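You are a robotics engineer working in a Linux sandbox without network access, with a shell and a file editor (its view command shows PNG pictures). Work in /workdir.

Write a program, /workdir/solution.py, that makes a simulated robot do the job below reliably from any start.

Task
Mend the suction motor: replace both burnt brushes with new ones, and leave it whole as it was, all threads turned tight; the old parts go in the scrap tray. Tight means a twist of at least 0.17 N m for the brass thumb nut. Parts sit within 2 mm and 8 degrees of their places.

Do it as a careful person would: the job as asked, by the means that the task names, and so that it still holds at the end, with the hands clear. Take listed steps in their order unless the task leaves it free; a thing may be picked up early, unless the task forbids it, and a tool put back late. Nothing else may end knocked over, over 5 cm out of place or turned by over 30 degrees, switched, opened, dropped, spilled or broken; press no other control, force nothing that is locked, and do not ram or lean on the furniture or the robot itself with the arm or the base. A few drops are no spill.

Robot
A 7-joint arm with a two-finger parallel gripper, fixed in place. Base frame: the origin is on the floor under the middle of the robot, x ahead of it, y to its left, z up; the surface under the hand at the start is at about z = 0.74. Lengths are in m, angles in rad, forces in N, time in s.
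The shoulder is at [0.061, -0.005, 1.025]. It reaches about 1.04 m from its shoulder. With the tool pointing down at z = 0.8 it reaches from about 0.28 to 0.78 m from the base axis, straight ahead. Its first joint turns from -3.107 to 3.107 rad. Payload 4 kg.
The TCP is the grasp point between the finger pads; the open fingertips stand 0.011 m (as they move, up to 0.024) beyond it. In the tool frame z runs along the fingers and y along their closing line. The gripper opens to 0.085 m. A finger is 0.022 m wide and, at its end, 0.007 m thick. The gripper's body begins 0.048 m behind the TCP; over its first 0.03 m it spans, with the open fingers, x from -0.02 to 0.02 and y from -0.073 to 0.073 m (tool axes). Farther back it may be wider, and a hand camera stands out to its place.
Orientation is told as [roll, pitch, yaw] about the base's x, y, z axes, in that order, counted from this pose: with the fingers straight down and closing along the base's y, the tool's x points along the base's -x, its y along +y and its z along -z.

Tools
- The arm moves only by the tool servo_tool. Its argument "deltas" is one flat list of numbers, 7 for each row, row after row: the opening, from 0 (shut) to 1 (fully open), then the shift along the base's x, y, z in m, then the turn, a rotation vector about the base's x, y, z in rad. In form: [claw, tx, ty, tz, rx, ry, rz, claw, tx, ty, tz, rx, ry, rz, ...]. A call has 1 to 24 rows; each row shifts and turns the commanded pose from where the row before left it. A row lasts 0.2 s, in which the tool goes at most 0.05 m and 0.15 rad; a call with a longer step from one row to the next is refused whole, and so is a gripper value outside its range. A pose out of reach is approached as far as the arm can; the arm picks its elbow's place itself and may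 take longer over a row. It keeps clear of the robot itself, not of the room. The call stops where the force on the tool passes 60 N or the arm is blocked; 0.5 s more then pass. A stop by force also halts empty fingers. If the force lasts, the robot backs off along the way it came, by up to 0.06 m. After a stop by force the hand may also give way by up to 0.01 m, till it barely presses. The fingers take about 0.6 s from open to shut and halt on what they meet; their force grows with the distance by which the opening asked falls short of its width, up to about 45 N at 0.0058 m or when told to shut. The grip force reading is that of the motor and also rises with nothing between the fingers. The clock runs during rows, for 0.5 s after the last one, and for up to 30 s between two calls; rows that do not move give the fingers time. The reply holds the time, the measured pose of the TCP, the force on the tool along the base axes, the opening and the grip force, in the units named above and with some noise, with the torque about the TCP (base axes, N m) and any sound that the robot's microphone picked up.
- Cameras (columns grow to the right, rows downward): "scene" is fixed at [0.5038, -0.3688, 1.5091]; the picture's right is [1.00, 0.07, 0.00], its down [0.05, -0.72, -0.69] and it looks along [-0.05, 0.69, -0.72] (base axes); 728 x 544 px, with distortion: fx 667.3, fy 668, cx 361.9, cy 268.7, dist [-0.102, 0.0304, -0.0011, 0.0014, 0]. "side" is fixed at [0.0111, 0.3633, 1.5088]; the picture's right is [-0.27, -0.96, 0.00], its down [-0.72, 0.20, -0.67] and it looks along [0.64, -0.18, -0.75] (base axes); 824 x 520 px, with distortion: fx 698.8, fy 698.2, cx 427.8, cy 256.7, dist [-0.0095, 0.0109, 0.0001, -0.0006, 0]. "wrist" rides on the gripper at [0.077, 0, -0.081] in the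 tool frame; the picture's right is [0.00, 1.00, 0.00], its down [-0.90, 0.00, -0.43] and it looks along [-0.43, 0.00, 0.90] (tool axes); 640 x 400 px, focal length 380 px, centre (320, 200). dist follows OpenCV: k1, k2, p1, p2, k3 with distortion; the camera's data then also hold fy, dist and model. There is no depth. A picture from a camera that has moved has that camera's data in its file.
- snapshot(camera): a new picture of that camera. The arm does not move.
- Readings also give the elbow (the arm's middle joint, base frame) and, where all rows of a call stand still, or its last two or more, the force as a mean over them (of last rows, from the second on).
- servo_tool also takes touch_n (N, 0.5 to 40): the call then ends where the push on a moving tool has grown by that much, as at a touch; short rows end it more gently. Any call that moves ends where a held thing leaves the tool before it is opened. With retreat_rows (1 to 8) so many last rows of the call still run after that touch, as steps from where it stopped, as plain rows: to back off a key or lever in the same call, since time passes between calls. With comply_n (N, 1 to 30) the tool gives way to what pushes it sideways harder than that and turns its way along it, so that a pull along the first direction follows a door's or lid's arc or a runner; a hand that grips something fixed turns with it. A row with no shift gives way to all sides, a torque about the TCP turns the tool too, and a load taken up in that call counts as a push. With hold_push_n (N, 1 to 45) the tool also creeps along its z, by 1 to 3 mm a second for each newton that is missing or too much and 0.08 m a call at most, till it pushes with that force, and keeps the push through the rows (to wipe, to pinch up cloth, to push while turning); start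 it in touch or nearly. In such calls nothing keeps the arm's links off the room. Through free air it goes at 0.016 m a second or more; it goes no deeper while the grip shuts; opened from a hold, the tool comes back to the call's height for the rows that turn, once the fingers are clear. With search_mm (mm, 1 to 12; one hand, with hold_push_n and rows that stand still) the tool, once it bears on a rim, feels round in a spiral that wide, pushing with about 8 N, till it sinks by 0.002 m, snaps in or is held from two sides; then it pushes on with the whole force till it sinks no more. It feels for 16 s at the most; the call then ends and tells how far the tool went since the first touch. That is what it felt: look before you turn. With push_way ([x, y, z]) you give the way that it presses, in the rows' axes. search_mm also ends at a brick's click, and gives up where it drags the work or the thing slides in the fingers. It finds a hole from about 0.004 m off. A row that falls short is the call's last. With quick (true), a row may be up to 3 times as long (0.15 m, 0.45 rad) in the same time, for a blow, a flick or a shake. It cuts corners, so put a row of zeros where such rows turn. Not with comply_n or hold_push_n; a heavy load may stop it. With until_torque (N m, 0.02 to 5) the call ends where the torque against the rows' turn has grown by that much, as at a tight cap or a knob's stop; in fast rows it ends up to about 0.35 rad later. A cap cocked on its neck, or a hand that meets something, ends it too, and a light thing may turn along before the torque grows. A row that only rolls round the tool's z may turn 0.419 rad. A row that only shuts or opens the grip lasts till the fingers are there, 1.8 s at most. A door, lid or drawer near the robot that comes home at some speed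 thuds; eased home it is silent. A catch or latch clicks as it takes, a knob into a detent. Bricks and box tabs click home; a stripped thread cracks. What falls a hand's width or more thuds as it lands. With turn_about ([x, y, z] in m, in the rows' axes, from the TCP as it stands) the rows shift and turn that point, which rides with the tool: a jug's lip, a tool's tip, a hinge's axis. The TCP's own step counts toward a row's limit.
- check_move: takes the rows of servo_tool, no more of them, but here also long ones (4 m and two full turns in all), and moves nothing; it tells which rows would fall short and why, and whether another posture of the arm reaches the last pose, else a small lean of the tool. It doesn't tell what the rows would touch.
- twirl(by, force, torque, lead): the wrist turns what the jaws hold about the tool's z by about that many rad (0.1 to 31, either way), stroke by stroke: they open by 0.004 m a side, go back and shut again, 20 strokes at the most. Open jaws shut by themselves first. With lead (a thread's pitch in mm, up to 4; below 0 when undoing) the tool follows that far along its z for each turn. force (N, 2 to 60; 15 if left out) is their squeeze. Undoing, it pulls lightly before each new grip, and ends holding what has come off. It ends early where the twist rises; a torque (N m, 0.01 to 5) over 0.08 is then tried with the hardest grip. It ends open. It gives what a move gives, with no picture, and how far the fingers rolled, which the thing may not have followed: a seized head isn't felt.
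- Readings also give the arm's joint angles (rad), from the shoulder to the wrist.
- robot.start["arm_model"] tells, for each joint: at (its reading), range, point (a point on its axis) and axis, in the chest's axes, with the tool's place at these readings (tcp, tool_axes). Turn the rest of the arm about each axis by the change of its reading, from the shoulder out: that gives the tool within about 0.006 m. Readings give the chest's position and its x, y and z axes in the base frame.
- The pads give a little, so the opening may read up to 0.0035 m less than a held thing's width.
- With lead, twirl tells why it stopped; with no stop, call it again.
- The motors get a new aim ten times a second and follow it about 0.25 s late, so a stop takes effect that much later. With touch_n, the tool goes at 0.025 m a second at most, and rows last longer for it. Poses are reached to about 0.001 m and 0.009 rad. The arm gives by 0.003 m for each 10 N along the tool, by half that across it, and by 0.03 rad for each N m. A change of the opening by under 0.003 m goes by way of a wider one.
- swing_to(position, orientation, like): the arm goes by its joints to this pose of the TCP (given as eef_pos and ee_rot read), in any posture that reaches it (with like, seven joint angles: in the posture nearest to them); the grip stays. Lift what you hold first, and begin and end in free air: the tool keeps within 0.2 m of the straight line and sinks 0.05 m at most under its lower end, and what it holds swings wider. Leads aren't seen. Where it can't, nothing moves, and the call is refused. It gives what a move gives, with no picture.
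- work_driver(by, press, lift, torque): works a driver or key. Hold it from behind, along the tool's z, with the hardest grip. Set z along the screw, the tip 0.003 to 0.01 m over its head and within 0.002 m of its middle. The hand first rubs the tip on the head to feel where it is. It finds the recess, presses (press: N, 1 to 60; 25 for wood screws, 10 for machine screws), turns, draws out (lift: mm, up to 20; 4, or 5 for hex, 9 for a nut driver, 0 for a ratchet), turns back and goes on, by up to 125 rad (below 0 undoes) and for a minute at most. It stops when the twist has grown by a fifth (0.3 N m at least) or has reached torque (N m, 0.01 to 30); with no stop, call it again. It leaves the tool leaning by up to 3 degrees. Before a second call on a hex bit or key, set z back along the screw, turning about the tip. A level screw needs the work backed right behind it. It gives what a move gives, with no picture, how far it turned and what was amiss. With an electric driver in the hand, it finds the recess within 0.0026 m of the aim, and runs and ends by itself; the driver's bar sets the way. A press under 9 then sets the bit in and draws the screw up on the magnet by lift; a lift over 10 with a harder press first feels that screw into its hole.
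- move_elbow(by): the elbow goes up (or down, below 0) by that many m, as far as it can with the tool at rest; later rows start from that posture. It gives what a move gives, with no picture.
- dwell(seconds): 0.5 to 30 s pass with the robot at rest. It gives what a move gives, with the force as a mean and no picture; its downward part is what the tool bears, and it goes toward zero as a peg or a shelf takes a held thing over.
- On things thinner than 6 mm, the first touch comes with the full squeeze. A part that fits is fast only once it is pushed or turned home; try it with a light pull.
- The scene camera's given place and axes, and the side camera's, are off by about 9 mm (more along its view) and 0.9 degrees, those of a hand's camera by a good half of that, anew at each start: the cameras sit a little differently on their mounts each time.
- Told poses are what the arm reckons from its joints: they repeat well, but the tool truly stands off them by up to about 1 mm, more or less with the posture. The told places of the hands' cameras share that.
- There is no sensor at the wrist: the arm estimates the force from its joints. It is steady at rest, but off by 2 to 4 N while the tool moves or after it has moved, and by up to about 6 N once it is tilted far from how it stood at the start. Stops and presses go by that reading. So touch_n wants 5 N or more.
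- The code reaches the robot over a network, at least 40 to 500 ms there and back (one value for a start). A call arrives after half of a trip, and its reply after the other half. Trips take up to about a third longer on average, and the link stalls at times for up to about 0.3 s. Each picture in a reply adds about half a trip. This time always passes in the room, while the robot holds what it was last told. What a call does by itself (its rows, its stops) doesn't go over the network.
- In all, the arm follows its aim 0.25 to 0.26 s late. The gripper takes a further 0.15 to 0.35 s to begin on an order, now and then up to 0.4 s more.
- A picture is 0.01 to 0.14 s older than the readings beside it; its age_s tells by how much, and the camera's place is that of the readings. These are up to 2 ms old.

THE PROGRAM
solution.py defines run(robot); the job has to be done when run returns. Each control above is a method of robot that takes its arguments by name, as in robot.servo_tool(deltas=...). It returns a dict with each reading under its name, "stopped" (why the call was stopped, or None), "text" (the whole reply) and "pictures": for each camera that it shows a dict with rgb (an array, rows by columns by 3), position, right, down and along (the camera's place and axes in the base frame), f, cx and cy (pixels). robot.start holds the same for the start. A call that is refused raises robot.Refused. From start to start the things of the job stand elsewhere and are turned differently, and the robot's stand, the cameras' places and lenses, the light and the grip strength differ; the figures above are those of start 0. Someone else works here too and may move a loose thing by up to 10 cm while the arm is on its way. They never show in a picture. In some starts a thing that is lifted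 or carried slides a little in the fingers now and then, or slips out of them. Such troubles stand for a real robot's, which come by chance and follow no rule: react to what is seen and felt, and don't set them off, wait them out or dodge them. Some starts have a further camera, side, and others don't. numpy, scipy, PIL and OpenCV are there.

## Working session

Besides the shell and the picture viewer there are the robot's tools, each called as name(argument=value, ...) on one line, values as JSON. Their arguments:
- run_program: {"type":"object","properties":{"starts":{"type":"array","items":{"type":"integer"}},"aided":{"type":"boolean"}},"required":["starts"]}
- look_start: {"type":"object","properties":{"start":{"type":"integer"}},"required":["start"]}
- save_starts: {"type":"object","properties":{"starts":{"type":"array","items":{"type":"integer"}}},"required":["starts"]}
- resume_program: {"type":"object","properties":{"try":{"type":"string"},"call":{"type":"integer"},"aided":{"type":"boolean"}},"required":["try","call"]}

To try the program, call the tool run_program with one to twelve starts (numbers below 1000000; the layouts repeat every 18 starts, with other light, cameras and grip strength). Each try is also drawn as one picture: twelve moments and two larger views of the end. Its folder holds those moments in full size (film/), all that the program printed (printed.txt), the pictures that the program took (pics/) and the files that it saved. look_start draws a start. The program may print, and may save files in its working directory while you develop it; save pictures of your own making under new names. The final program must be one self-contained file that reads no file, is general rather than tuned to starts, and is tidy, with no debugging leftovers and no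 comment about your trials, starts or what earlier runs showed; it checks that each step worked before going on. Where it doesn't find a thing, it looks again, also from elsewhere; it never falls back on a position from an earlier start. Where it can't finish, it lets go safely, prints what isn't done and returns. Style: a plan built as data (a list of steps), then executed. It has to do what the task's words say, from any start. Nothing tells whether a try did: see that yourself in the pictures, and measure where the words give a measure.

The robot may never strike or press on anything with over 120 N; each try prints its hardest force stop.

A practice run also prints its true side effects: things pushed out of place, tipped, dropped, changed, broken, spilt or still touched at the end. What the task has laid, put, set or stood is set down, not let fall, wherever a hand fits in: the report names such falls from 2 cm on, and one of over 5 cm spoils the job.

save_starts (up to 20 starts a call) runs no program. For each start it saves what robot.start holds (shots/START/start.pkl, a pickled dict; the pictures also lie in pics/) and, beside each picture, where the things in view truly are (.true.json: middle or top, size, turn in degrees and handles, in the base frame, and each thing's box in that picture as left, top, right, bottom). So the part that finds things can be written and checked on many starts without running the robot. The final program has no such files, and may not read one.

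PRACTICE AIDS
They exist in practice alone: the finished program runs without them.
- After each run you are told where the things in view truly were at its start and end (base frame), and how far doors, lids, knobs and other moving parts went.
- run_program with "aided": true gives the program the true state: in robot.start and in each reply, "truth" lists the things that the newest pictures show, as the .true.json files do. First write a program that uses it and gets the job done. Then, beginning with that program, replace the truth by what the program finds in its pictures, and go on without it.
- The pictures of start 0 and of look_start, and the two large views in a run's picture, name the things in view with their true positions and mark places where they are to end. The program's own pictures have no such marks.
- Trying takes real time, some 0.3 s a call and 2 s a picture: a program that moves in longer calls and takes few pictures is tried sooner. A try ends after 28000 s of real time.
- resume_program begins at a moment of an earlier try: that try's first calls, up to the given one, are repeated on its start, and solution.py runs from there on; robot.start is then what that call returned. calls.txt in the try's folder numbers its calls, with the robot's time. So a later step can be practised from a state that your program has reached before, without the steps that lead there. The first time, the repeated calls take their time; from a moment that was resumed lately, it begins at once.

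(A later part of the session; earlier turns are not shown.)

```bash
cd /workdir && ls && ls src dev && wc -l src/*.py && cat src/d_arm.py
```

```text
__pycache__
dev
pics
runs
shots
solution.py
src
start0
dev:
MT0.npy
all_scene0.jpg
all_scene1.jpg
all_wrist0.jpg
all_wrist1.jpg
base.py
build.sh
calls.py
cases15.sh
cols.pkl
dims.pkl
dims.py
dims2.py
dims3.py
drops.py
dropshim.py
e1.py
e2.py
e3.py
e4.py
e5.py
e6.py
e7.py
e8.py
e9.py
held.py
landed.py
lib.py
mock0.py
mont.py
shim.py
show.py
src_020
sub.py
t1.py
t10.py
t11.py
t12.py
t13.py
t14.py
t15.py
t16.py
t17.py
t2.py
t3.py
t4.py
t5.py
t6.py
t7.py
t8.py
t9.py
t_coarse.py
troubles.sh
v.jpg
v1.jpg
v2.jpg

src:
a_geometry.py
b1_solids.py
b2_shapes.py
c1_picture.py
c2_fit.py
c3_calibrate.py
c4_parts.py
d_arm.py
e_bench.py
f_grasp.py
g_eyes.py
h_job.py
  102 src/a_geometry.py
   74 src/b1_solids.py
  149 src/b2_shapes.py
  159 src/c1_picture.py
   76 src/c2_fit.py
   62 src/c3_calibrate.py
  181 src/c4_parts.py
  177 src/d_arm.py
   92 src/e_bench.py
  163 src/f_grasp.py
  158 src/g_eyes.py
  301 src/h_job.py
 1694 total
# ------------------------------------------------------------------------------------ arm

FULL_OPENING, SPARE_OPENING = 0.085, 0.009
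ROW_SHIFT, ROW_CARRY, ROW_TURN, ROW_ROLL, MOST_ROWS = 0.045, 0.02, 0.14, 0.41, 24
NEAREST_WRIST = 0.26


class Arm:
    """Moves the tool between absolute poses and keeps the latest readings."""

    def __init__(self, robot):
        self.robot = robot
        self.read(robot.start)
        model = robot.start["arm_model"]
        joints = np.array(model["point"])
        self.shoulder = robot.start["chest position"] + np.array([*joints[0, :2], joints[1, 2]])
        self.upper_arm, self.forearm = norm(joints[3] - joints[1]), norm(joints[5] - joints[3])
        self.most_bend = model["range"][5][1] - 0.07
        self.hand_length = norm(joints[5] - model["tcp"])
        self.opening, self.gripping = min(self.width, FULL_OPENING), False
        self.aim, self.aim_weight = self.pose.copy(), 1

    def read(self, reply):
        self.reply = reply
        attitude = Rotation.from_euler("xyz", reply["ee_rot"]).as_rotvec()
        self.pose = shift(*reply["eef_pos"]) @ turn(*attitude) @ FINGERS_DOWN
        self.width = reply["grip_width"]
        return reply

    def bearing(self, point):
        return np.arctan2(point[1] - self.shoulder[1], point[0] - self.shoulder[0])

    def wrist_angle(self, pose):
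        """About what the last joint reads at this pose with the elbow up."""
        return wrap(yaw_of(pose @ FINGERS_DOWN) - self.bearing(pose[:3, 3]) - np.pi)

    @property
    def wound(self):
        """The present wrist angle, which can be over half a turn."""
        joint = self.reply["joint angles"][6]
        return joint + wrap(self.wrist_angle(self.aim) - joint)

    def pointing_down(self, point, wrist_angle):
        return level(point, self.bearing(point) + np.pi + wrist_angle) @ FINGERS_DOWN

    def strain(self, pose):
        """About how far the hand has to lean toward the robot (below 0: away) to reach the pose."""
        wrist = pose[:3, 3] - self.hand_length * pose[:3, 2] - self.shoulder
        out = norm(wrist[:2])
        if out < NEAREST_WRIST:
            return (out - NEAREST_WRIST) / self.hand_length
        reach = min(norm(wrist), self.upper_arm + self.forearm - 0.005)
        slope = np.arctan2(wrist[2], out) - np.arccos(
            (self.forearm ** 2 + reach ** 2 - self.upper_arm ** 2) / (2 * self.forearm * reach))
        bend = np.arccos(np.r_[np.cos(slope) * wrist[:2] / out, np.sin(slope)] @ pose[:3, 2])
        return max((norm(wrist) - reach) / self.hand_length, 0.4 * (bend - self.most_bend), 0)

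    def within_reach(self, pose):
        """The pose, leaning about the fingertips as far as it takes to reach it."""
        tips = carry_points(pose, [0, 0, TIP_DEPTH])
        bearing = self.bearing(tips)
        axis = np.array([np.sin(bearing), -np.cos(bearing), 0.0])
        for _ in range(12):
            strain = self.strain(pose)
            if abs(strain) < 0.0003:
                break
            pose = turned_about(pose, tips, axis * strain)
        return pose

    def unfold(self, pose):
        """Swings to the pose with the elbow up."""
        pose = self.within_reach(pose)
        like = [self.bearing(pose[:3, 3]), 0.5, 0.0, 1.3, 0.0, 1.3, self.wrist_angle(pose)]
        attitude = Rotation.from_matrix((pose @ FINGERS_DOWN)[:3, :3]).as_euler("xyz")
        self.read(self.robot.swing_to(position=pose[:3, 3].tolist(), orientation=attitude.tolist(),
                                      like=[float(q) for q in like]))
        self.forget_aim()

    def forget_aim(self):
        self.aim, self.aim_weight = self.pose.copy(), 1

    def way_to(self, goal, step):
        """Poses on a straight line to the goal, turning the way that the last joint allows."""
        here, there = self.aim @ FINGERS_DOWN, self.within_reach(goal) @ FINGERS_DOWN
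        yaw = (self.wrist_angle(goal) - self.wound
               + wrap(self.bearing(there[:3, 3]) - self.bearing(here[:3, 3])))
        short = wrap(yaw_of(there) - yaw_of(here))
        yaw = short if abs(short) < 0.2 else yaw + wrap(short - yaw)
        lean = lean_of(there) - lean_of(here)
        way = there[:3, 3] - here[:3, 3]
        count = int(max(norm(way) / step, np.hypot(yaw, 1.2 * norm(lean)) / ROW_TURN)) + 1
        while True:
            poses = [self.within_reach(shift(*here[:3, 3] + s * way) @ turn(*lean_of(here) + s * lean)
                                       @ turn(z=yaw_of(here) + s * yaw) @ FINGERS_DOWN)
                     for s in np.arange(1, count + 1) / count]
            if all(norm(rotvec_of(b @ inv(a))) < ROW_TURN + 0.005
                   and norm(b[:3, 3] - a[:3, 3]) < ROW_SHIFT + 0.004
                   for a, b in zip([self.aim] + poses, poses)):
                return poses
            count += 1

    def follow(self, poses, **options):
        """Runs through the poses, a row each. Returns why it stopped early, or None."""
        for first in range(0, len(poses), MOST_ROWS):
            rows = []
            for pose in poses[first:first + MOST_ROWS]:
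                step = np.round(pose[:3, 3] - self.aim[:3, 3], 4)
                twist = np.round(rotvec_of(pose @ inv(self.aim)), 3)
                self.aim = shift(*step) @ turned_about(self.aim, self.aim[:3, 3], twist)
                rows += [self.opening / FULL_OPENING, *step, *twist]
            reply = self.read(self.robot.servo_tool(deltas=[float(x) for x in rows], **options))
            stopped = reply["stopped"] or ("out of reach" if "out of reach" in reply["text"] else None)
            if stopped:
                self.forget_aim()
            if self.gripping and self.width < self.opening + 0.004:
                raise Dropped("the part slipped out of the fingers")
            if stopped:
                return stopped
        return None

    def move(self, goal, step=ROW_SHIFT):
        """Goes through free air, and learns from where it ends what the motors aim at."""
        for settled in (False, True, False):
            way = self.way_to(goal, min(step, ROW_CARRY) if self.gripping else step)
            stopped = self.follow(way + way[-1:])
            if stopped and "left the tool" not in stopped:
                raise Trouble(f"the arm was stopped on its way: {stopped}")
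            miss = inv(self.aim) @ self.pose
            if not stopped and is_small(miss, 0.002, 0.02):
                self.aim_weight = min(self.aim_weight + 1, 5)
                self.aim = nudged(self.aim, np.r_[miss[:3, 3], rotvec_of(miss)] / self.aim_weight)
                return
            if settled:
                self.forget_aim()

    def feel(self, goal, newtons, step=0.002):
        """Goes slowly toward the goal. Tells whether it got there with nothing resisting."""
        stopped = self.follow(self.way_to(goal, step), touch_n=newtons)
        return not stopped and norm(self.aim[:3, 3] - self.pose[:3, 3]) < 0.003

    def press_down(self, height, newtons):
        """Goes straight down till it presses with this force, which is expected by this height."""
        self.feel(shift(z=height - 0.009 - self.aim[2, 3]) @ self.aim, newtons)

    def feel_round(self):
        """Presses lightly and feels round in a spiral till the held part sinks in."""
        self.follow([self.aim] * 2, hold_push_n=7, search_mm=3)
        self.forget_aim()

    def roll(self, angle, advance=0.0, step=ROW_ROLL):
        """Turns about the tool's axis, clockwise from above, and advances along it."""
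        count = int(abs(angle) / step) + 1
        stopped = self.follow([self.aim @ shift(z=advance * s) @ turn(z=angle * s)
                               for s in np.arange(1, count + 1) / count])
        if stopped:
            raise Trouble(f"the wrist was stopped: {stopped}")

    def open(self, opening):
        self.gripping = False
        if abs(opening - self.opening) > 1e-4:
            self.opening = min(opening, FULL_OPENING)
            self.follow([self.aim])

    def shut(self, width, squeeze=FULL_OPENING):
        """Shuts the fingers on something that should have this width."""
        self.open(max(width - squeeze, 0))
        if abs(self.width - width) > 0.003:
            self.open(width + SPARE_OPENING)
            raise Trouble("the fingers did not shut on the part")
        self.gripping = True

    def twirl(self, **options):
        self.read(self.robot.twirl(**options))
        self.opening, self.gripping = self.width, False
        self.forget_aim()
        return self.reply["stopped"] or ""
```

```bash
cd /workdir && cat src/h_job.py
```

```text
# ------------------------------------------------------------------------------- handling

THREAD_PITCH = 0.001
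STROKE = 5.0
STROKE_TRAVEL = STROKE * THREAD_PITCH / (2 * np.pi)
TIGHTENING_TORQUE = 0.25


class Mechanic(Looker):
    """The things that the hand does. Each public step can be begun again after trouble."""

    def __init__(self, robot):
        super().__init__(robot)
        self.failed_grasps = []

    def grip(self, part, tool, width, pose):
        """Lowers the open fingers round the part, which is at this pose, and shuts them."""
        arm = self.arm
        over = carry_points(pose, part.kind.corners)[:, 2].max() - carry_points(tool, TIP_CORNERS)[:, 2].min()
        arm.move(shift(z=over + 0.004) @ tool)
        arm.feel(tool, 8, 0.005)
        if arm.pose[2, 3] - tool[2, 3] > 0.003:
            raise Trouble("the fingers met something on their way down")
        arm.shut(width)

    def take(self, part, pose):
        part.place, part.pose = "hand", part.kind.squeezed(inv(self.arm.pose) @ pose)

    def let_go(self, part, place):
        part.place, part.pose = place, self.arm.pose @ part.pose
        self.arm.open(max(self.arm.width, part.kind.width) + SPARE_OPENING)

    def lift(self, part, place):
        """Pulls the held part up gently from this place, and leaves it there if it resists."""
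        arm, before = self.arm, self.arm.aim
        if not any(arm.feel(shift(z=part.kind.travel + 0.003) @ before, 13) for _ in range(2)):
            arm.feel(before, 7)
            self.let_go(part, place)
            raise Trouble("the part is stuck")
        self.see_held(part, self.look())

    def pick_up(self, part):
        """Takes a part off the bench. The last look at it is from just above."""
        arm = self.arm
        if part.pose is None:
            self.find(part)
        tool, width = choose_grasp(arm, self.bench, part, self.failed_grasps)
        for _ in range(4):
            arm.open(width + SPARE_OPENING)
            self.hover(tool, 0.045)
            self.see_loose(part, self.look())
            before, (tool, width) = tool, choose_grasp(arm, self.bench, part, self.failed_grasps)
            if is_small(inv(before) @ tool, 0.008, 0.1):
                break
        else:
            raise Trouble("the part does not stay in one place")
        self.failed_grasps.append(tool)
        self.grip(part, tool, width, part.pose)
        self.failed_grasps.clear()
        self.take(part, part.pose)
        self.lift(part, "bench")

    def set_down(self, part, tool):
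        self.hover(tool, 0.012)
        self.arm.feel(shift(z=-0.003) @ tool, 6)
        if self.arm.pose[2, 3] - tool[2, 3] > 0.007:
            raise Trouble("something is in the way where the part should go")
        self.let_go(part, "bench")
        self.arm.move(shift(z=0.045) @ self.arm.aim, 0.02)
        self.see_loose(part, self.look())

    def park(self, part):
        """Sets the held part down on a spot that a look from above shows to be free."""
        tool = None
        for _ in range(4):
            before, tool = tool, choose_parking(self.arm, self.bench, part)
            if before is not None and norm((tool - before)[:2, 3]) < 0.03:
                break
            self.go_over(tool)
            self.see_held(part, self.look())
        self.set_down(part, tool)

    def wind_back(self, nut, place, wrist_angle):
        """Opens the fingers, turns the wrist to this angle and centres it on a nut at this place."""
        arm = self.arm
        arm.open(nut.width + SPARE_OPENING)
        arm.roll(arm.wound - wrist_angle)
        off = place + nut.pinch - carry_points(arm.pose @ inv(nut.grip), nut.pinch)
        if norm(off) > 0.0015:
            arm.forget_aim()
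            arm.move(shift(*off) @ arm.aim)

    def stroke(self, nut, place, way):
        """One turn of the wrist on a nut: down its thread if way is 1, up if it is -1."""
        self.wind_back(nut, place, way * STROKE / 2)
        self.arm.shut(nut.width, 0.008)
        self.arm.roll(way * STROKE, way * STROKE_TRAVEL)

    def undo(self, nut, seat):
        """Turns a nut up its thread till a light pull brings it along."""
        arm = self.arm
        for height in np.arange(14) * STROKE_TRAVEL:
            self.stroke(nut, seat + min(height, nut.thread) * UP, -1)
            if height > nut.thread:
                before = arm.aim
                if arm.feel(shift(z=0.007) @ before, 7, 0.001):
                    return
                arm.feel(before, 7)
        raise Trouble("the nut does not come off")

    def tighten(self, nut, seat):
        """Runs a nut down, turns it firmly home and checks that it then resists the torque."""
        arm = self.arm
        for height in np.arange(nut.thread, STROKE_TRAVEL, -STROKE_TRAVEL):
            self.stroke(nut, seat + height * UP, 1)
        turned_home = False
        for _ in range(8):
            self.wind_back(nut, seat, 1.5)
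            stopped = arm.twirl(by=8, force=30, torque=TIGHTENING_TORQUE, lead=1000 * THREAD_PITCH)
            if "torque" in stopped and turned_home and abs(arm.reply["fingers rolled"]) < 1.0:
                return self.wind_back(nut, seat, 0)
            turned_home = "torque" in stopped
            if turned_home:
                self.wind_back(nut, seat, 0.8)
                arm.shut(nut.width)
                arm.roll(1.6, step=0.08)
        raise Trouble("the nut does not get tight")

    def take_out(self, part):
        """Takes a part off the motor."""
        arm, kind = self.arm, part.kind
        self.rise()
        arm.open(kind.width + SPARE_OPENING)
        self.hover(seating_pose(arm, self.bench.motor, part, inv(kind.grip)), 0.035)
        motor = self.see_motor(self.look())
        seat = motor @ part.seat
        self.grip(part, seating_pose(arm, motor, part, inv(kind.grip)), kind.width, seat)
        if kind.thread:
            self.undo(kind, seat[:3, 3])
        self.take(part, arm.pose @ inv(kind.grip) if kind.thread else seat)
        self.lift(part, "motor")

    def fetch(self, part):
        if part.place == "motor":
            self.take_out(part)
        elif part.place != "hand":
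            self.pick_up(part)

    def put_in(self, part):
        """Lowers the held part onto its seat, by sight and then by touch. Returns the seat or None."""
        arm, kind = self.arm, part.kind
        self.hover(seating_pose(arm, self.bench.motor, part, part.pose), kind.travel + 0.014)
        picture = self.look()
        self.see_held(part, picture)
        motor = self.see_motor(picture)
        if not fit_to_seat(arm, motor, part, part.pose):
            return None
        tool = seating_pose(arm, motor, part, part.pose)
        home = tool[2, 3] + kind.thread
        arm.move(shift(z=kind.travel + 0.003) @ tool)
        for search, newtons in ((False, 9), (False, 12), (True, 8)):
            if search:
                arm.feel_round()
            arm.press_down(home, newtons)
            if arm.pose[2, 3] < home + 0.002:
                return motor @ part.seat
        arm.feel(shift(z=kind.travel + 0.003) @ tool, 13)
        return None

    def remove(self, part):
        """Takes a part off and stands it on the bench."""
        for _ in range(5):
            self.fetch(part)
            self.park(part)
            if is_upright(part.pose):
                return

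    def scrap(self, part):
        """Lays a part in the scrap tray."""
        self.fetch(part)
        picture = self.look_into_tray()
        self.see_held(part, picture)
        self.set_down(part, choose_slot(self.arm, self.bench, part, picture))
        if not self.bench.in_tray(part):
            raise Trouble("the part is not in the tray")

    def check_scrap(self, part):
        """Sees that a part still lies in the tray, and puts it back if not."""
        if self.bench.in_tray(part):
            self.see_loose(part, self.look_into_tray())
        if not self.bench.in_tray(part):
            self.scrap(part)

    def fit(self, part):
        """Puts a part in its place on the motor and makes it fast."""
        arm = self.arm
        for _ in range(5):
            self.fetch(part)
            seat = self.put_in(part) if fit_to_seat(arm, self.bench.motor, part, part.pose) else None
            if seat is not None:
                break
            self.park(part)
        else:
            raise Trouble("the part does not go in")
        self.let_go(part, "motor")
        if part.kind.thread:
            self.tighten(part.kind, seat[:3, 3])
        for height in (0.015, 0.05):
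            arm.move(shift(z=height) @ arm.aim)
            if self.is_seated(part, self.look()):
                return
        raise Trouble("the part does not sit in its place")

    def stand_clear(self):
        self.rise(TRAVEL_Z + 0.1)

    def recover(self, trouble, part=None):
        """Brings the hand, and what is known of the part, to a state from which a step can begin."""
        held = self.bench.at("hand") if self.bench else []
        if held and isinstance(trouble, Dropped):
            self.let_go(held[0], "bench")
        elif not held and self.arm.gripping:
            self.arm.open(NUT.width + SPARE_OPENING)
        if part and part.place == "bench":
            part.pose = None

    def give_up(self):
        """Sets down what is held: on a free spot, or else on whatever is below it."""
        for part in self.bench.at("hand") if self.bench else []:
            try:
                self.park(part)
            except Trouble:
                if part.place == "hand":
                    self.arm.press_down(BENCH_Z + TIP_DEPTH, 6)
                    self.let_go(part, "bench")
        self.stand_clear()


# ----------------------------------------------------------------------------------- plan

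@dataclass
class Step:
    words: str
    action: Callable
    part: str = None
    needed: bool = True  # whether the later steps depend on it


PLAN = [
    Step("find the motor, the new brushes and the scrap tray", Mechanic.survey),
    Step("pull the fan off", Mechanic.remove, "fan"),
    Step("undo the first thumb nut", Mechanic.remove, "nut 1"),
    Step("undo the second thumb nut", Mechanic.remove, "nut 2"),
    Step("lift the end bracket off", Mechanic.remove, "bracket"),
    Step("lift the first burnt brush out", Mechanic.fetch, "burnt brush 1"),
    Step("lay the first burnt brush in the scrap tray", Mechanic.scrap, "burnt brush 1", needed=False),
    Step("lift the second burnt brush out", Mechanic.fetch, "burnt brush 2"),
    Step("lay the second burnt brush in the scrap tray", Mechanic.scrap, "burnt brush 2", needed=False),
    Step("fit the first new brush, its carbon toward the shaft", Mechanic.fit, "new brush 1"),
    Step("fit the second new brush, its carbon toward the shaft", Mechanic.fit, "new brush 2"),
    Step("put the end bracket back", Mechanic.fit, "bracket"),
    Step("screw the first thumb nut tight", Mechanic.fit, "nut 1"),
    Step("screw the second thumb nut tight", Mechanic.fit, "nut 2"),
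    Step("push the fan home", Mechanic.fit, "fan"),
    Step("see the first burnt brush in the tray", Mechanic.check_scrap, "burnt brush 1", needed=False),
    Step("see the second burnt brush in the tray", Mechanic.check_scrap, "burnt brush 2", needed=False),
    Step("take the hand clear", Mechanic.stand_clear),
]
LET_GO = Step("let go safely", Mechanic.give_up)
ATTEMPTS = 8


def carry_out(mechanic, step):
    """Tries a step till it works. Tells whether it did."""
    arguments = [mechanic.bench.parts[step.part]] if step.part else []
    trouble = None
    for _ in range(ATTEMPTS):
        try:
            if trouble:
                mechanic.recover(trouble, *arguments)
            step.action(mechanic, *arguments)
            return True
        except (Trouble, mechanic.robot.Refused) as error:
            trouble = error
            print(f"Trouble with '{step.words}': {trouble}")
    return False


def run(robot):
    mechanic, undone = Mechanic(robot), []
    for index, step in enumerate(PLAN):
        if not carry_out(mechanic, step):
            carry_out(mechanic, LET_GO)
            undone.append(step)
            if step.needed:
                undone += PLAN[index + 1:-1]
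                break
    if undone:
        print("Not done:", "; ".join(step.words for step in undone))
    else:
        print("Done: both brushes are replaced and the motor is whole again.")
```

```bash
cd /workdir && cat src/a_geometry.py src/b1_solids.py src/b2_shapes.py src/e_bench.py
```

```text
"""Replace both brushes of the suction motor.

The job is the list PLAN at the end of this file. Parts are found by colour, measured by
fitting the edges of small solid models to the hand camera's pictures, and seated by touch.

The motor's frame has its origin on the bench under the shaft, x along the brushes and y along
the studs, toward the outlet pipe. A part's frame has its origin in the middle of its underside.
"""
from dataclasses import dataclass
from functools import cached_property
from itertools import chain, compress, islice, product
from typing import Callable

import cv2
import numpy as np
from scipy.optimize import least_squares
from scipy.spatial.transform import Rotation

# ------------------------------------------------------------------------------- geometry

BENCH_Z = 0.74
UP = np.array([0.0, 0.0, 1.0])
FINGERS_DOWN = np.diag([-1.0, 1.0, -1.0, 1.0])
inv = np.linalg.inv
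norm = np.linalg.norm


class Trouble(Exception):
    """A step did not work out."""


class Dropped(Trouble):
    """The held part has left the fingers."""


def wrap(angle):
    return (angle + np.pi) % (2 * np.pi) - np.pi


def shift(x=0.0, y=0.0, z=0.0):
    pose = np.eye(4)
    pose[:3, 3] = x, y, z
    return pose


def turn(x=0.0, y=0.0, z=0.0):
    pose = np.eye(4)
    pose[:3, :3] = cv2.Rodrigues(np.array([x, y, z], float))[0]
    return pose


def level(position, yaw):
    return shift(*position) @ turn(z=yaw)


def turned_about(pose, point, rotvec):
    return shift(*point) @ turn(*rotvec) @ shift(*-point) @ pose


def nudged(pose, change):
    """The pose shifted and turned along its own axes by six numbers."""
    return pose @ shift(*change[:3]) @ turn(*change[3:])


def carry_points(pose, points):
    return np.asarray(points) @ pose[:3, :3].T + pose[:3, 3]


def rotvec_of(pose):
    return Rotation.from_matrix(pose[:3, :3]).as_rotvec()


def is_small(change, distance, angle):
    return norm(change[:3, 3]) < distance and norm(rotvec_of(change)) < angle


def lean_of(pose):
    """The turn about a level axis that takes the vertical to the pose's z axis."""
    axis = np.cross(UP, pose[:3, 2])
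    if norm(axis) < 1e-9:
        return np.array([0.0 if pose[2, 2] > 0 else np.pi, 0.0, 0.0])
    return axis / norm(axis) * np.arctan2(norm(axis), pose[2, 2])


def yaw_of(pose):
    upright = turn(*-lean_of(pose)) @ pose
    return np.arctan2(upright[1, 0], upright[0, 0])


def best_of(scored):
    """Of pairs (score, thing), the one with the highest score."""
    return max(scored, key=lambda pair: pair[0], default=(0.0, None))


def grid(xs, ys, zs):
    return np.stack(np.meshgrid(xs, ys, zs, indexing="ij"), -1).reshape(-1, 3).astype(float)


def span(half, step):
    return np.arange(-round(half / step), round(half / step) + 1) * step


# --------------------------------------------------------------------------- solid models

class Prism:
    """An upright convex prism. Its measures are given in millimetres."""

    def __init__(self, outline, heights, colour=None, smooth=False, traced=True):
        self.colour, self.smooth, self.traced = colour, smooth, traced
        self.outline = np.array(outline, float) / 1000
        self.low, self.high = np.array(heights, float) / 1000
        sides = np.roll(self.outline, -1, 0) - self.outline
        self.lengths = norm(sides, axis=1)
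        self.sides = np.c_[sides / self.lengths[:, None], np.zeros(len(sides))]
        self.normals = np.vstack([np.cross(self.sides, UP), -UP, UP])
        self.offsets = np.r_[(self.normals[:-2, :2] * self.outline).sum(1), -self.low, self.high]
        self.corners = np.vstack([np.c_[self.outline, np.full(len(sides), z)]
                                  for z in (self.low, self.high)])
        self.middle = self.corners.mean(0)

    def distance(self, points):
        beyond = points @ self.normals.T - self.offsets
        sideways, endways = beyond[..., :-2].max(-1), beyond[..., -2:].max(-1)
        return np.where(np.minimum(sideways, endways) > 0, np.hypot(sideways, endways),
                        np.maximum(sideways, endways))

    def hides(self, points, eye):
        room = self.offsets - 0.0002 - points @ self.normals.T
        rate = (eye - points) @ self.normals.T + 1e-12
        enters = np.where(rate < 0, room / rate, 0).max(1)
        leaves = np.where(rate > 0, room / rate, 1).min(1)
        return np.maximum(enters, 0) < leaves

    def behind(self, points, eye):
        between = (points @ self.normals.T - self.offsets).min(0).argmax()
        return self.normals[between] @ eye > self.offsets[between]

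    def rim(self, spacing):
        """Points round the outline, and the side that each lies on."""
        ends = np.cumsum(self.lengths)
        count = max(int(ends[-1] / spacing), 8)
        along = (np.arange(count) + 0.5) * ends[-1] / count
        side = np.searchsorted(ends, along)
        along -= (ends - self.lengths)[side]
        return self.outline[side] + self.sides[side, :2] * along[:, None], side

    @cached_property
    def skin(self):
        """Points all over the surface."""
        rim, middle = self.rim(0.005)[0], self.middle[:2]
        rings = [(rim, z) for z in np.linspace(self.low, self.high, int((self.high - self.low) / 0.005) + 2)]
        rings += product([middle + share * (rim - middle) for share in (0.25, 0.5, 0.75)],
                         (self.low, self.high))
        return np.vstack([self.corners] + [np.c_[ring, np.full(len(rim), z)] for ring, z in rings])

    def edges(self, eye, spacing):
        """Points along the edges that face the eye, each followed by its edge's direction."""
        facing = self.normals @ eye > self.offsets
        rim, side = self.rim(spacing)
        rows = [np.c_[rim, np.full(len(rim), z), self.sides[side]][facing[side] | end_faces]
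                for z, end_faces in ((self.low, facing[-2]), (self.high, facing[-1]))]
        after, before = facing[:-2], np.roll(facing[:-2], 1)
        for corner in self.outline[after ^ before if self.smooth else after | before]:
            rows += [[[*corner, z, *UP]] for z in np.arange(self.low + spacing / 2, self.high, spacing)]
        return np.vstack(rows)


def block(xs, ys, zs, colour=None, **options):
    return Prism([(xs[0], ys[0]), (xs[1], ys[0]), (xs[1], ys[1]), (xs[0], ys[1])], zs, colour, **options)


def rod(radius, zs, colour=None, at=(0, 0), **options):
    angles = np.arange(40) * np.pi / 20
    return Prism(at + radius * np.c_[np.cos(angles), np.sin(angles)], zs, colour, smooth=True, **options)


BOARD = [block((-75, 75), (-75, 85), (0.5, 8.5)),
         *(rod(3.5, (9.0, 9.3), "pale", at=at) for at in product((-65, 65), (-65, 75))),
         block((16, 70), (28, 77), (8, 46), "pale", traced=False),
         block((-69, 69), (-14, 14), (8, 26), "pale", traced=False),
         block((-14, 14), (-69, 69), (8, 26), "pale", traced=False)]
MOTOR = [rod(55, (9, 48), "pale", traced=False),
         rod(57.2, (34, 43.5), "pale"),
         Prism([(32, -28), (32, 28), (22, 38), (-22, 38), (-32, 28), (-32, -28), (-22, -38), (22, -38)],
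               (48.5, 79)),
         rod(28, (79, 86), traced=False),
         block((-52.4, 52.4), (-14, 14), (90, 94)),
         block((13.6, 52.6), (-10.5, 10.5), (94, 99)),
         block((-52.6, -13.6), (-10.5, 10.5), (94, 99)),
         rod(12, (94, 109.3)),
         rod(4, (109.3, 145.7), "pale"),
         *(rod(6.2, (48, 111), "pale", at=(0, y)) for y in (-46, 46)),
         *(rod(2.85, (111, 130), "pale", at=(0, y)) for y in (-46, 46))]
TRAY = [block((-55, 55), (-50, 50), (0, 4), "brass"),
        *(block(xs, (-50, 50), (4, 28), "brass") for xs in ((-55, -50), (50, 55))),
        *(block((-55, 55), ys, (4, 28), "brass") for ys in ((-50, -45), (45, 50)))]
TRAY_FLOOR = 0.004
LEAFLET = [block((-250, 250), (0, 100), (0, 297), "any")]
LEAFLET_LEAN = 0.47

FINGER = [block((-11.5, 11.5), (0, 7.5), (-40, 0), "any"),
          block((-7.5, 7.5), (7, 14), (-40, -11), "any"),
          block((-19.5, 19.5), (2, 21), (-62, -40), "any"),
          block((-14, 14), (20, 39), (-64, -45), "any")]
PALM = [block((-20, 20), (-36, 36), (-80, -36)),
        block((-14, 14), (-56, 56), (-60, -40)),
        block((-14, 14), (-66, 66), (-84, -56)),
        rod(33, (-92, -77)),
        rod(40, (-142, -88)),
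        rod(47, (-330, -120)),
        block((-66, -30), (-22, 22), (-122, -76)),
        block((30, 106), (-23, 23), (-118, -70)),
        block((20, 100), (-48, 48), (-185, -140))]
CAMERA_MOUNT = shift(0.077, 0.0, -0.082) @ turn(y=-0.4425) @ turn(z=np.pi / 2)
TIP_DEPTH = 0.024
TIP_CORNERS = grid([-0.011, 0.011], [0], [TIP_DEPTH])


def tip_depth(width):
    """How far the fingertips stand beyond the TCP. They swing forward on a link as they shut."""
    return np.sqrt(0.0575 ** 2 - (width / 2 - 0.0057) ** 2) - 0.0335


def finger_bodies(tool, width):
    return [(FINGER, tool @ turn(z=half) @ shift(0, width / 2, tip_depth(width))) for half in (0, np.pi)]


@dataclass(eq=False)
class Kind:
    """What all parts of one sort have in common."""
    prisms: list
    holds: list          # (closing line, width, middle) for each way to grip it, the usual one first
    tip_height: float    # of the fingertips over its underside, when it is held upright
    travel: float        # from its seat up to where it is clear of what guides it
    spins: int           # in how many turns about its axis it fits its seat
    rests: list          # the ways in which it can lie on the bench, upright first
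    steady: float        # how far it can be tilted from a rest and still fall back to it
    thread: float = 0.0  # how far it is screwed down

    @cached_property
    def corners(self):
        return np.vstack([prism.corners for prism in self.prisms])

    @cached_property
    def radius(self):
        return norm(self.corners[:, :2], axis=1).max()

    @cached_property
    def middle(self):
        return UP * self.corners[:, 2].max() / 2

    @property
    def colour(self):
        return self.prisms[0].colour

    @property
    def width(self):
        return self.holds[0][1]

    @property
    def pinch(self):
        return self.holds[0][2]

    @property
    def grip(self):
        """The tool's pose, in the part's frame, for taking it out and putting it in."""
        return shift(z=self.tip_height + TIP_DEPTH) @ FINGERS_DOWN

    def spun(self, pose):
        """The poses that look the same as this one, beginning with itself."""
        return [pose @ turn(z=2 * np.pi * k / self.spins) for k in range(self.spins)]

    def spun_like(self, pose, other):
        """Of the poses that look the same as this one, that which is turned most like the other."""
        angle = yaw_of(inv(pose) @ other)
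        step = 2 * np.pi / self.spins
        return pose @ turn(z=angle if self.spins == ROUND else step * round(angle / step))

    def resting(self, pose, floor):
        """The pose, raised or lowered till the part lies on the floor."""
        return shift(z=floor - carry_points(pose, self.corners)[:, 2].min()) @ pose

    def squeezed(self, pose):
        """A pose in the tool's frame, once the pads have centred and squared the part."""
        line, _, middle = max(self.holds, key=lambda hold: abs(pose[1, :3] @ hold[0]))
        line, middle = pose[:3, :3] @ line, carry_points(pose, middle)
        return shift(y=-middle[1]) @ turned_about(pose, middle, np.cross(line, [0, np.sign(line[1]), 0]))


def all_round(width, height):
    return [(np.array([np.sin(angle), np.cos(angle), 0]), width, height * UP)
            for angle in np.arange(6) * np.pi / 6]


ROUND = 12
ON_ANY_SIDE = [turn(x=quarter * np.pi / 2) for quarter in (0, 1, -1, 2)]
ALONG, ACROSS = np.eye(3)[:2]
FAN = Kind([rod(29.2, (0, 1.8), "pale"), rod(27, (1.8, 7), "pale", traced=False),
            rod(9, (1.8, 24.7), "pale")],
           holds=all_round(0.018, 0.019) + all_round(0.0584, 0.001),
           tip_height=0.0135, travel=0.017, spins=ROUND,
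           rests=[turn(), turn(y=2.43), turn(y=np.pi)], steady=0.9)
NUT = Kind([rod(6.6, (0.1, 15.5), "brass"), rod(11.35, (15.5, 26.7), "brass"),
            rod(3.05, (26.7, 27), "dark"), rod(3.05, (0, 0.1), "dark")],
           holds=all_round(0.0226, 0.021) + [(UP, 0.027, 0.0135 * UP)],
           tip_height=0.015, travel=0.016, spins=ROUND,
           rests=[turn(), turn(y=1.27), turn(y=np.pi / 2), turn(y=np.pi)], steady=0.21, thread=0.006)
BRACKET = Kind([block((-43, 43), (-9, 9), (0, 5), "pale"), block((-7.8, 7.8), (-40, 40), (0, 5), "pale"),
                *(rod(9.5, (0, 5.2), "pale", at=(0, y)) for y in (-46, 46)),
                *(rod(4, (5.2, 5.25), at=(0, y)) for y in (-46, 46)),
                rod(14, (5, 18.5), "pale"), rod(10.4, (18.5, 19.2), "red")],
               holds=all_round(0.0268, 0.012), tip_height=0.0075, travel=0.037, spins=2,
               rests=[turn(), turn(y=np.pi)], steady=0.9)
NEW_BRUSH = Kind([block((-15.7, 15.7), (-6.75, 6.75), (0, 15.6), "blue"),
                  block((-20, -15.7), (-4, 4), (6.1, 13.3), "dark"),
                  block((-13.95, 16.05), (-3.4, 3.4), (15.6, 15.9), "brass"),
                  block((15.7, 16.05), (-3.4, 3.4), (6.1, 15.6), "brass")],
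                 holds=[(ACROSS, 0.0139, 0.008 * UP), (ALONG, 0.0355, 0.008 * UP - 0.002 * ALONG),
                        (UP, 0.016, 0.008 * UP)],
                 tip_height=0.0082, travel=0.010, spins=1,
                 rests=ON_ANY_SIDE + [turn(y=np.pi / 2)], steady=0.3)
OLD_BRUSH = Kind([block((-16, 16), (-7, 7), (0, 16), "brown")],
                 holds=[(ACROSS, 0.0145, 0.008 * UP), (ALONG, 0.0325, 0.008 * UP)],
                 tip_height=0.0082, travel=0.010, spins=2, rests=[turn()], steady=0.3)

# ---------------------------------------------------------------------------------- bench

CELL = 0.006


@dataclass(eq=False)
class Part:
    kind: Kind
    seat: np.ndarray         # in the motor's frame
    place: str = "motor"     # or "bench", "hand"
    pose: np.ndarray = None  # if known: in the base frame, or in the tool's while it is in the hand


class Bench:
    """What is known of where things are."""

    def __init__(self, motor):
        self.board = self.motor = motor
        self.leaflet = self.tray = None
        self.parts = {"fan": Part(FAN, shift(z=0.131)), "bracket": Part(BRACKET, shift(z=0.111))}
        for number, side in ((1, turn()), (2, turn(z=np.pi))):
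            self.parts[f"nut {number}"] = Part(NUT, side @ shift(y=-0.046, z=0.116))
            self.parts[f"burnt brush {number}"] = Part(OLD_BRUSH, side @ shift(x=0.0333, z=0.094))
            self.parts[f"new brush {number}"] = Part(NEW_BRUSH, side @ shift(x=0.0333, z=0.094), "bench")
        side = span(0.42, CELL)
        self.cells = (motor[:3, 3] + grid(side, side, [0])).reshape(len(side), len(side), 3)
        self.from_motor = norm(self.cells - motor[:3, 3], axis=2)
        self.bare = np.zeros(self.cells.shape[:2], bool)

    def at(self, place, but=None):
        return [part for part in self.parts.values() if part.place == place and part is not but]

    def stack(self, but=None):
        """The motor and what is fitted to it, in its own frame."""
        return [(MOTOR, shift())] + [(part.kind.prisms, part.seat) for part in self.at("motor", but)]

    def fixtures(self, but=None):
        bodies = [(BOARD, self.board)] + [(prisms, self.motor @ seat) for prisms, seat in self.stack(but)]
        if self.leaflet is not None:
            bodies.append((LEAFLET, self.leaflet @ turn(x=-LEAFLET_LEAN)))
        if self.tray is not None:
            bodies.append((TRAY, self.tray))
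        return bodies

    def bodies(self, but=None):
        return self.fixtures(but) + [(part.kind.prisms, part.pose) for part in self.at("bench", but)
                                     if part.pose is not None]

    def in_tray(self, part):
        return (part.place == "bench" and part.pose is not None
                and np.all(abs(carry_points(inv(self.tray) @ part.pose, part.kind.middle)) < [0.05, 0.045, 0.025]))

    def hand_in(self, picture):
        return picture.fingers + [(part.kind.prisms, picture.tool @ part.pose) for part in self.at("hand")]

    def overhangs(self, tool):
        """Whether the hand comes low over anything but bare mat, or leans far out over the rest."""
        points = carry_points(tool, np.vstack([prism.corners for prism in PALM]))
        low = points[points[:, 2] < BENCH_Z + 0.055]
        rows, columns = np.clip(np.rint((low - self.cells[0, 0])[:, :2] / CELL), 0, len(self.bare) - 1).T
        wrist, tips = norm((carry_points(tool, [-0.3 * UP, 0 * UP]) - self.motor[:3, 3])[:, :2], axis=1)
        return not self.bare[rows.astype(int), columns.astype(int)].all() or wrist > max(0.4, tips + 0.07)

    def note_bare_mat(self, picture):
        in_view = picture.within(~picture.mask_of(self.fixtures() + self.hand_in(picture), 8), self.cells)
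        self.bare[in_view] = picture.shows("mat", self.cells[in_view])

    def mat(self):
        """The bare cells that hang together with those round the motor."""
        _, labels = cv2.connectedComponents(self.bare.astype(np.uint8), connectivity=4)
        return np.isin(labels, labels[self.bare & (self.from_motor < 0.13)])

    def is_over_mat(self, pose):
        outline = cv2.convexHull(self.cells[self.mat()][:, :2].astype(np.float32))
        return cv2.pointPolygonTest(outline, pose[:2, 3].tolist(), True) > -0.025

    def free_spots(self, kind, shoulder):
        """Places with room for a part and the fingers, the handiest first.

        Nuts can roll, so they get the back of the bench, and other parts the front.
        """
        room = cv2.distanceTransform(self.mat().astype(np.uint8), cv2.DIST_L2, 5) * CELL - kind.radius
        from_arm = abs(norm(self.cells[..., :2] - shoulder[:2], axis=2) - 0.5)
        cost = self.from_motor + 8 * np.maximum(0.033 - room, 0) + 3 * np.maximum(from_arm - 0.14, 0)
        cost += (-1.0 if kind is NUT else 0.2) * carry_points(inv(self.motor), self.cells)[..., 1].clip(-0.1, 0.02)
        cost[(room < 0.012) | (from_arm > 0.2)] = np.inf
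        while np.isfinite(cost.min()):
            spot = self.cells[np.unravel_index(cost.argmin(), cost.shape)]
            cost[norm(self.cells - spot, axis=2) < 0.015] = np.inf
            yield spot
```

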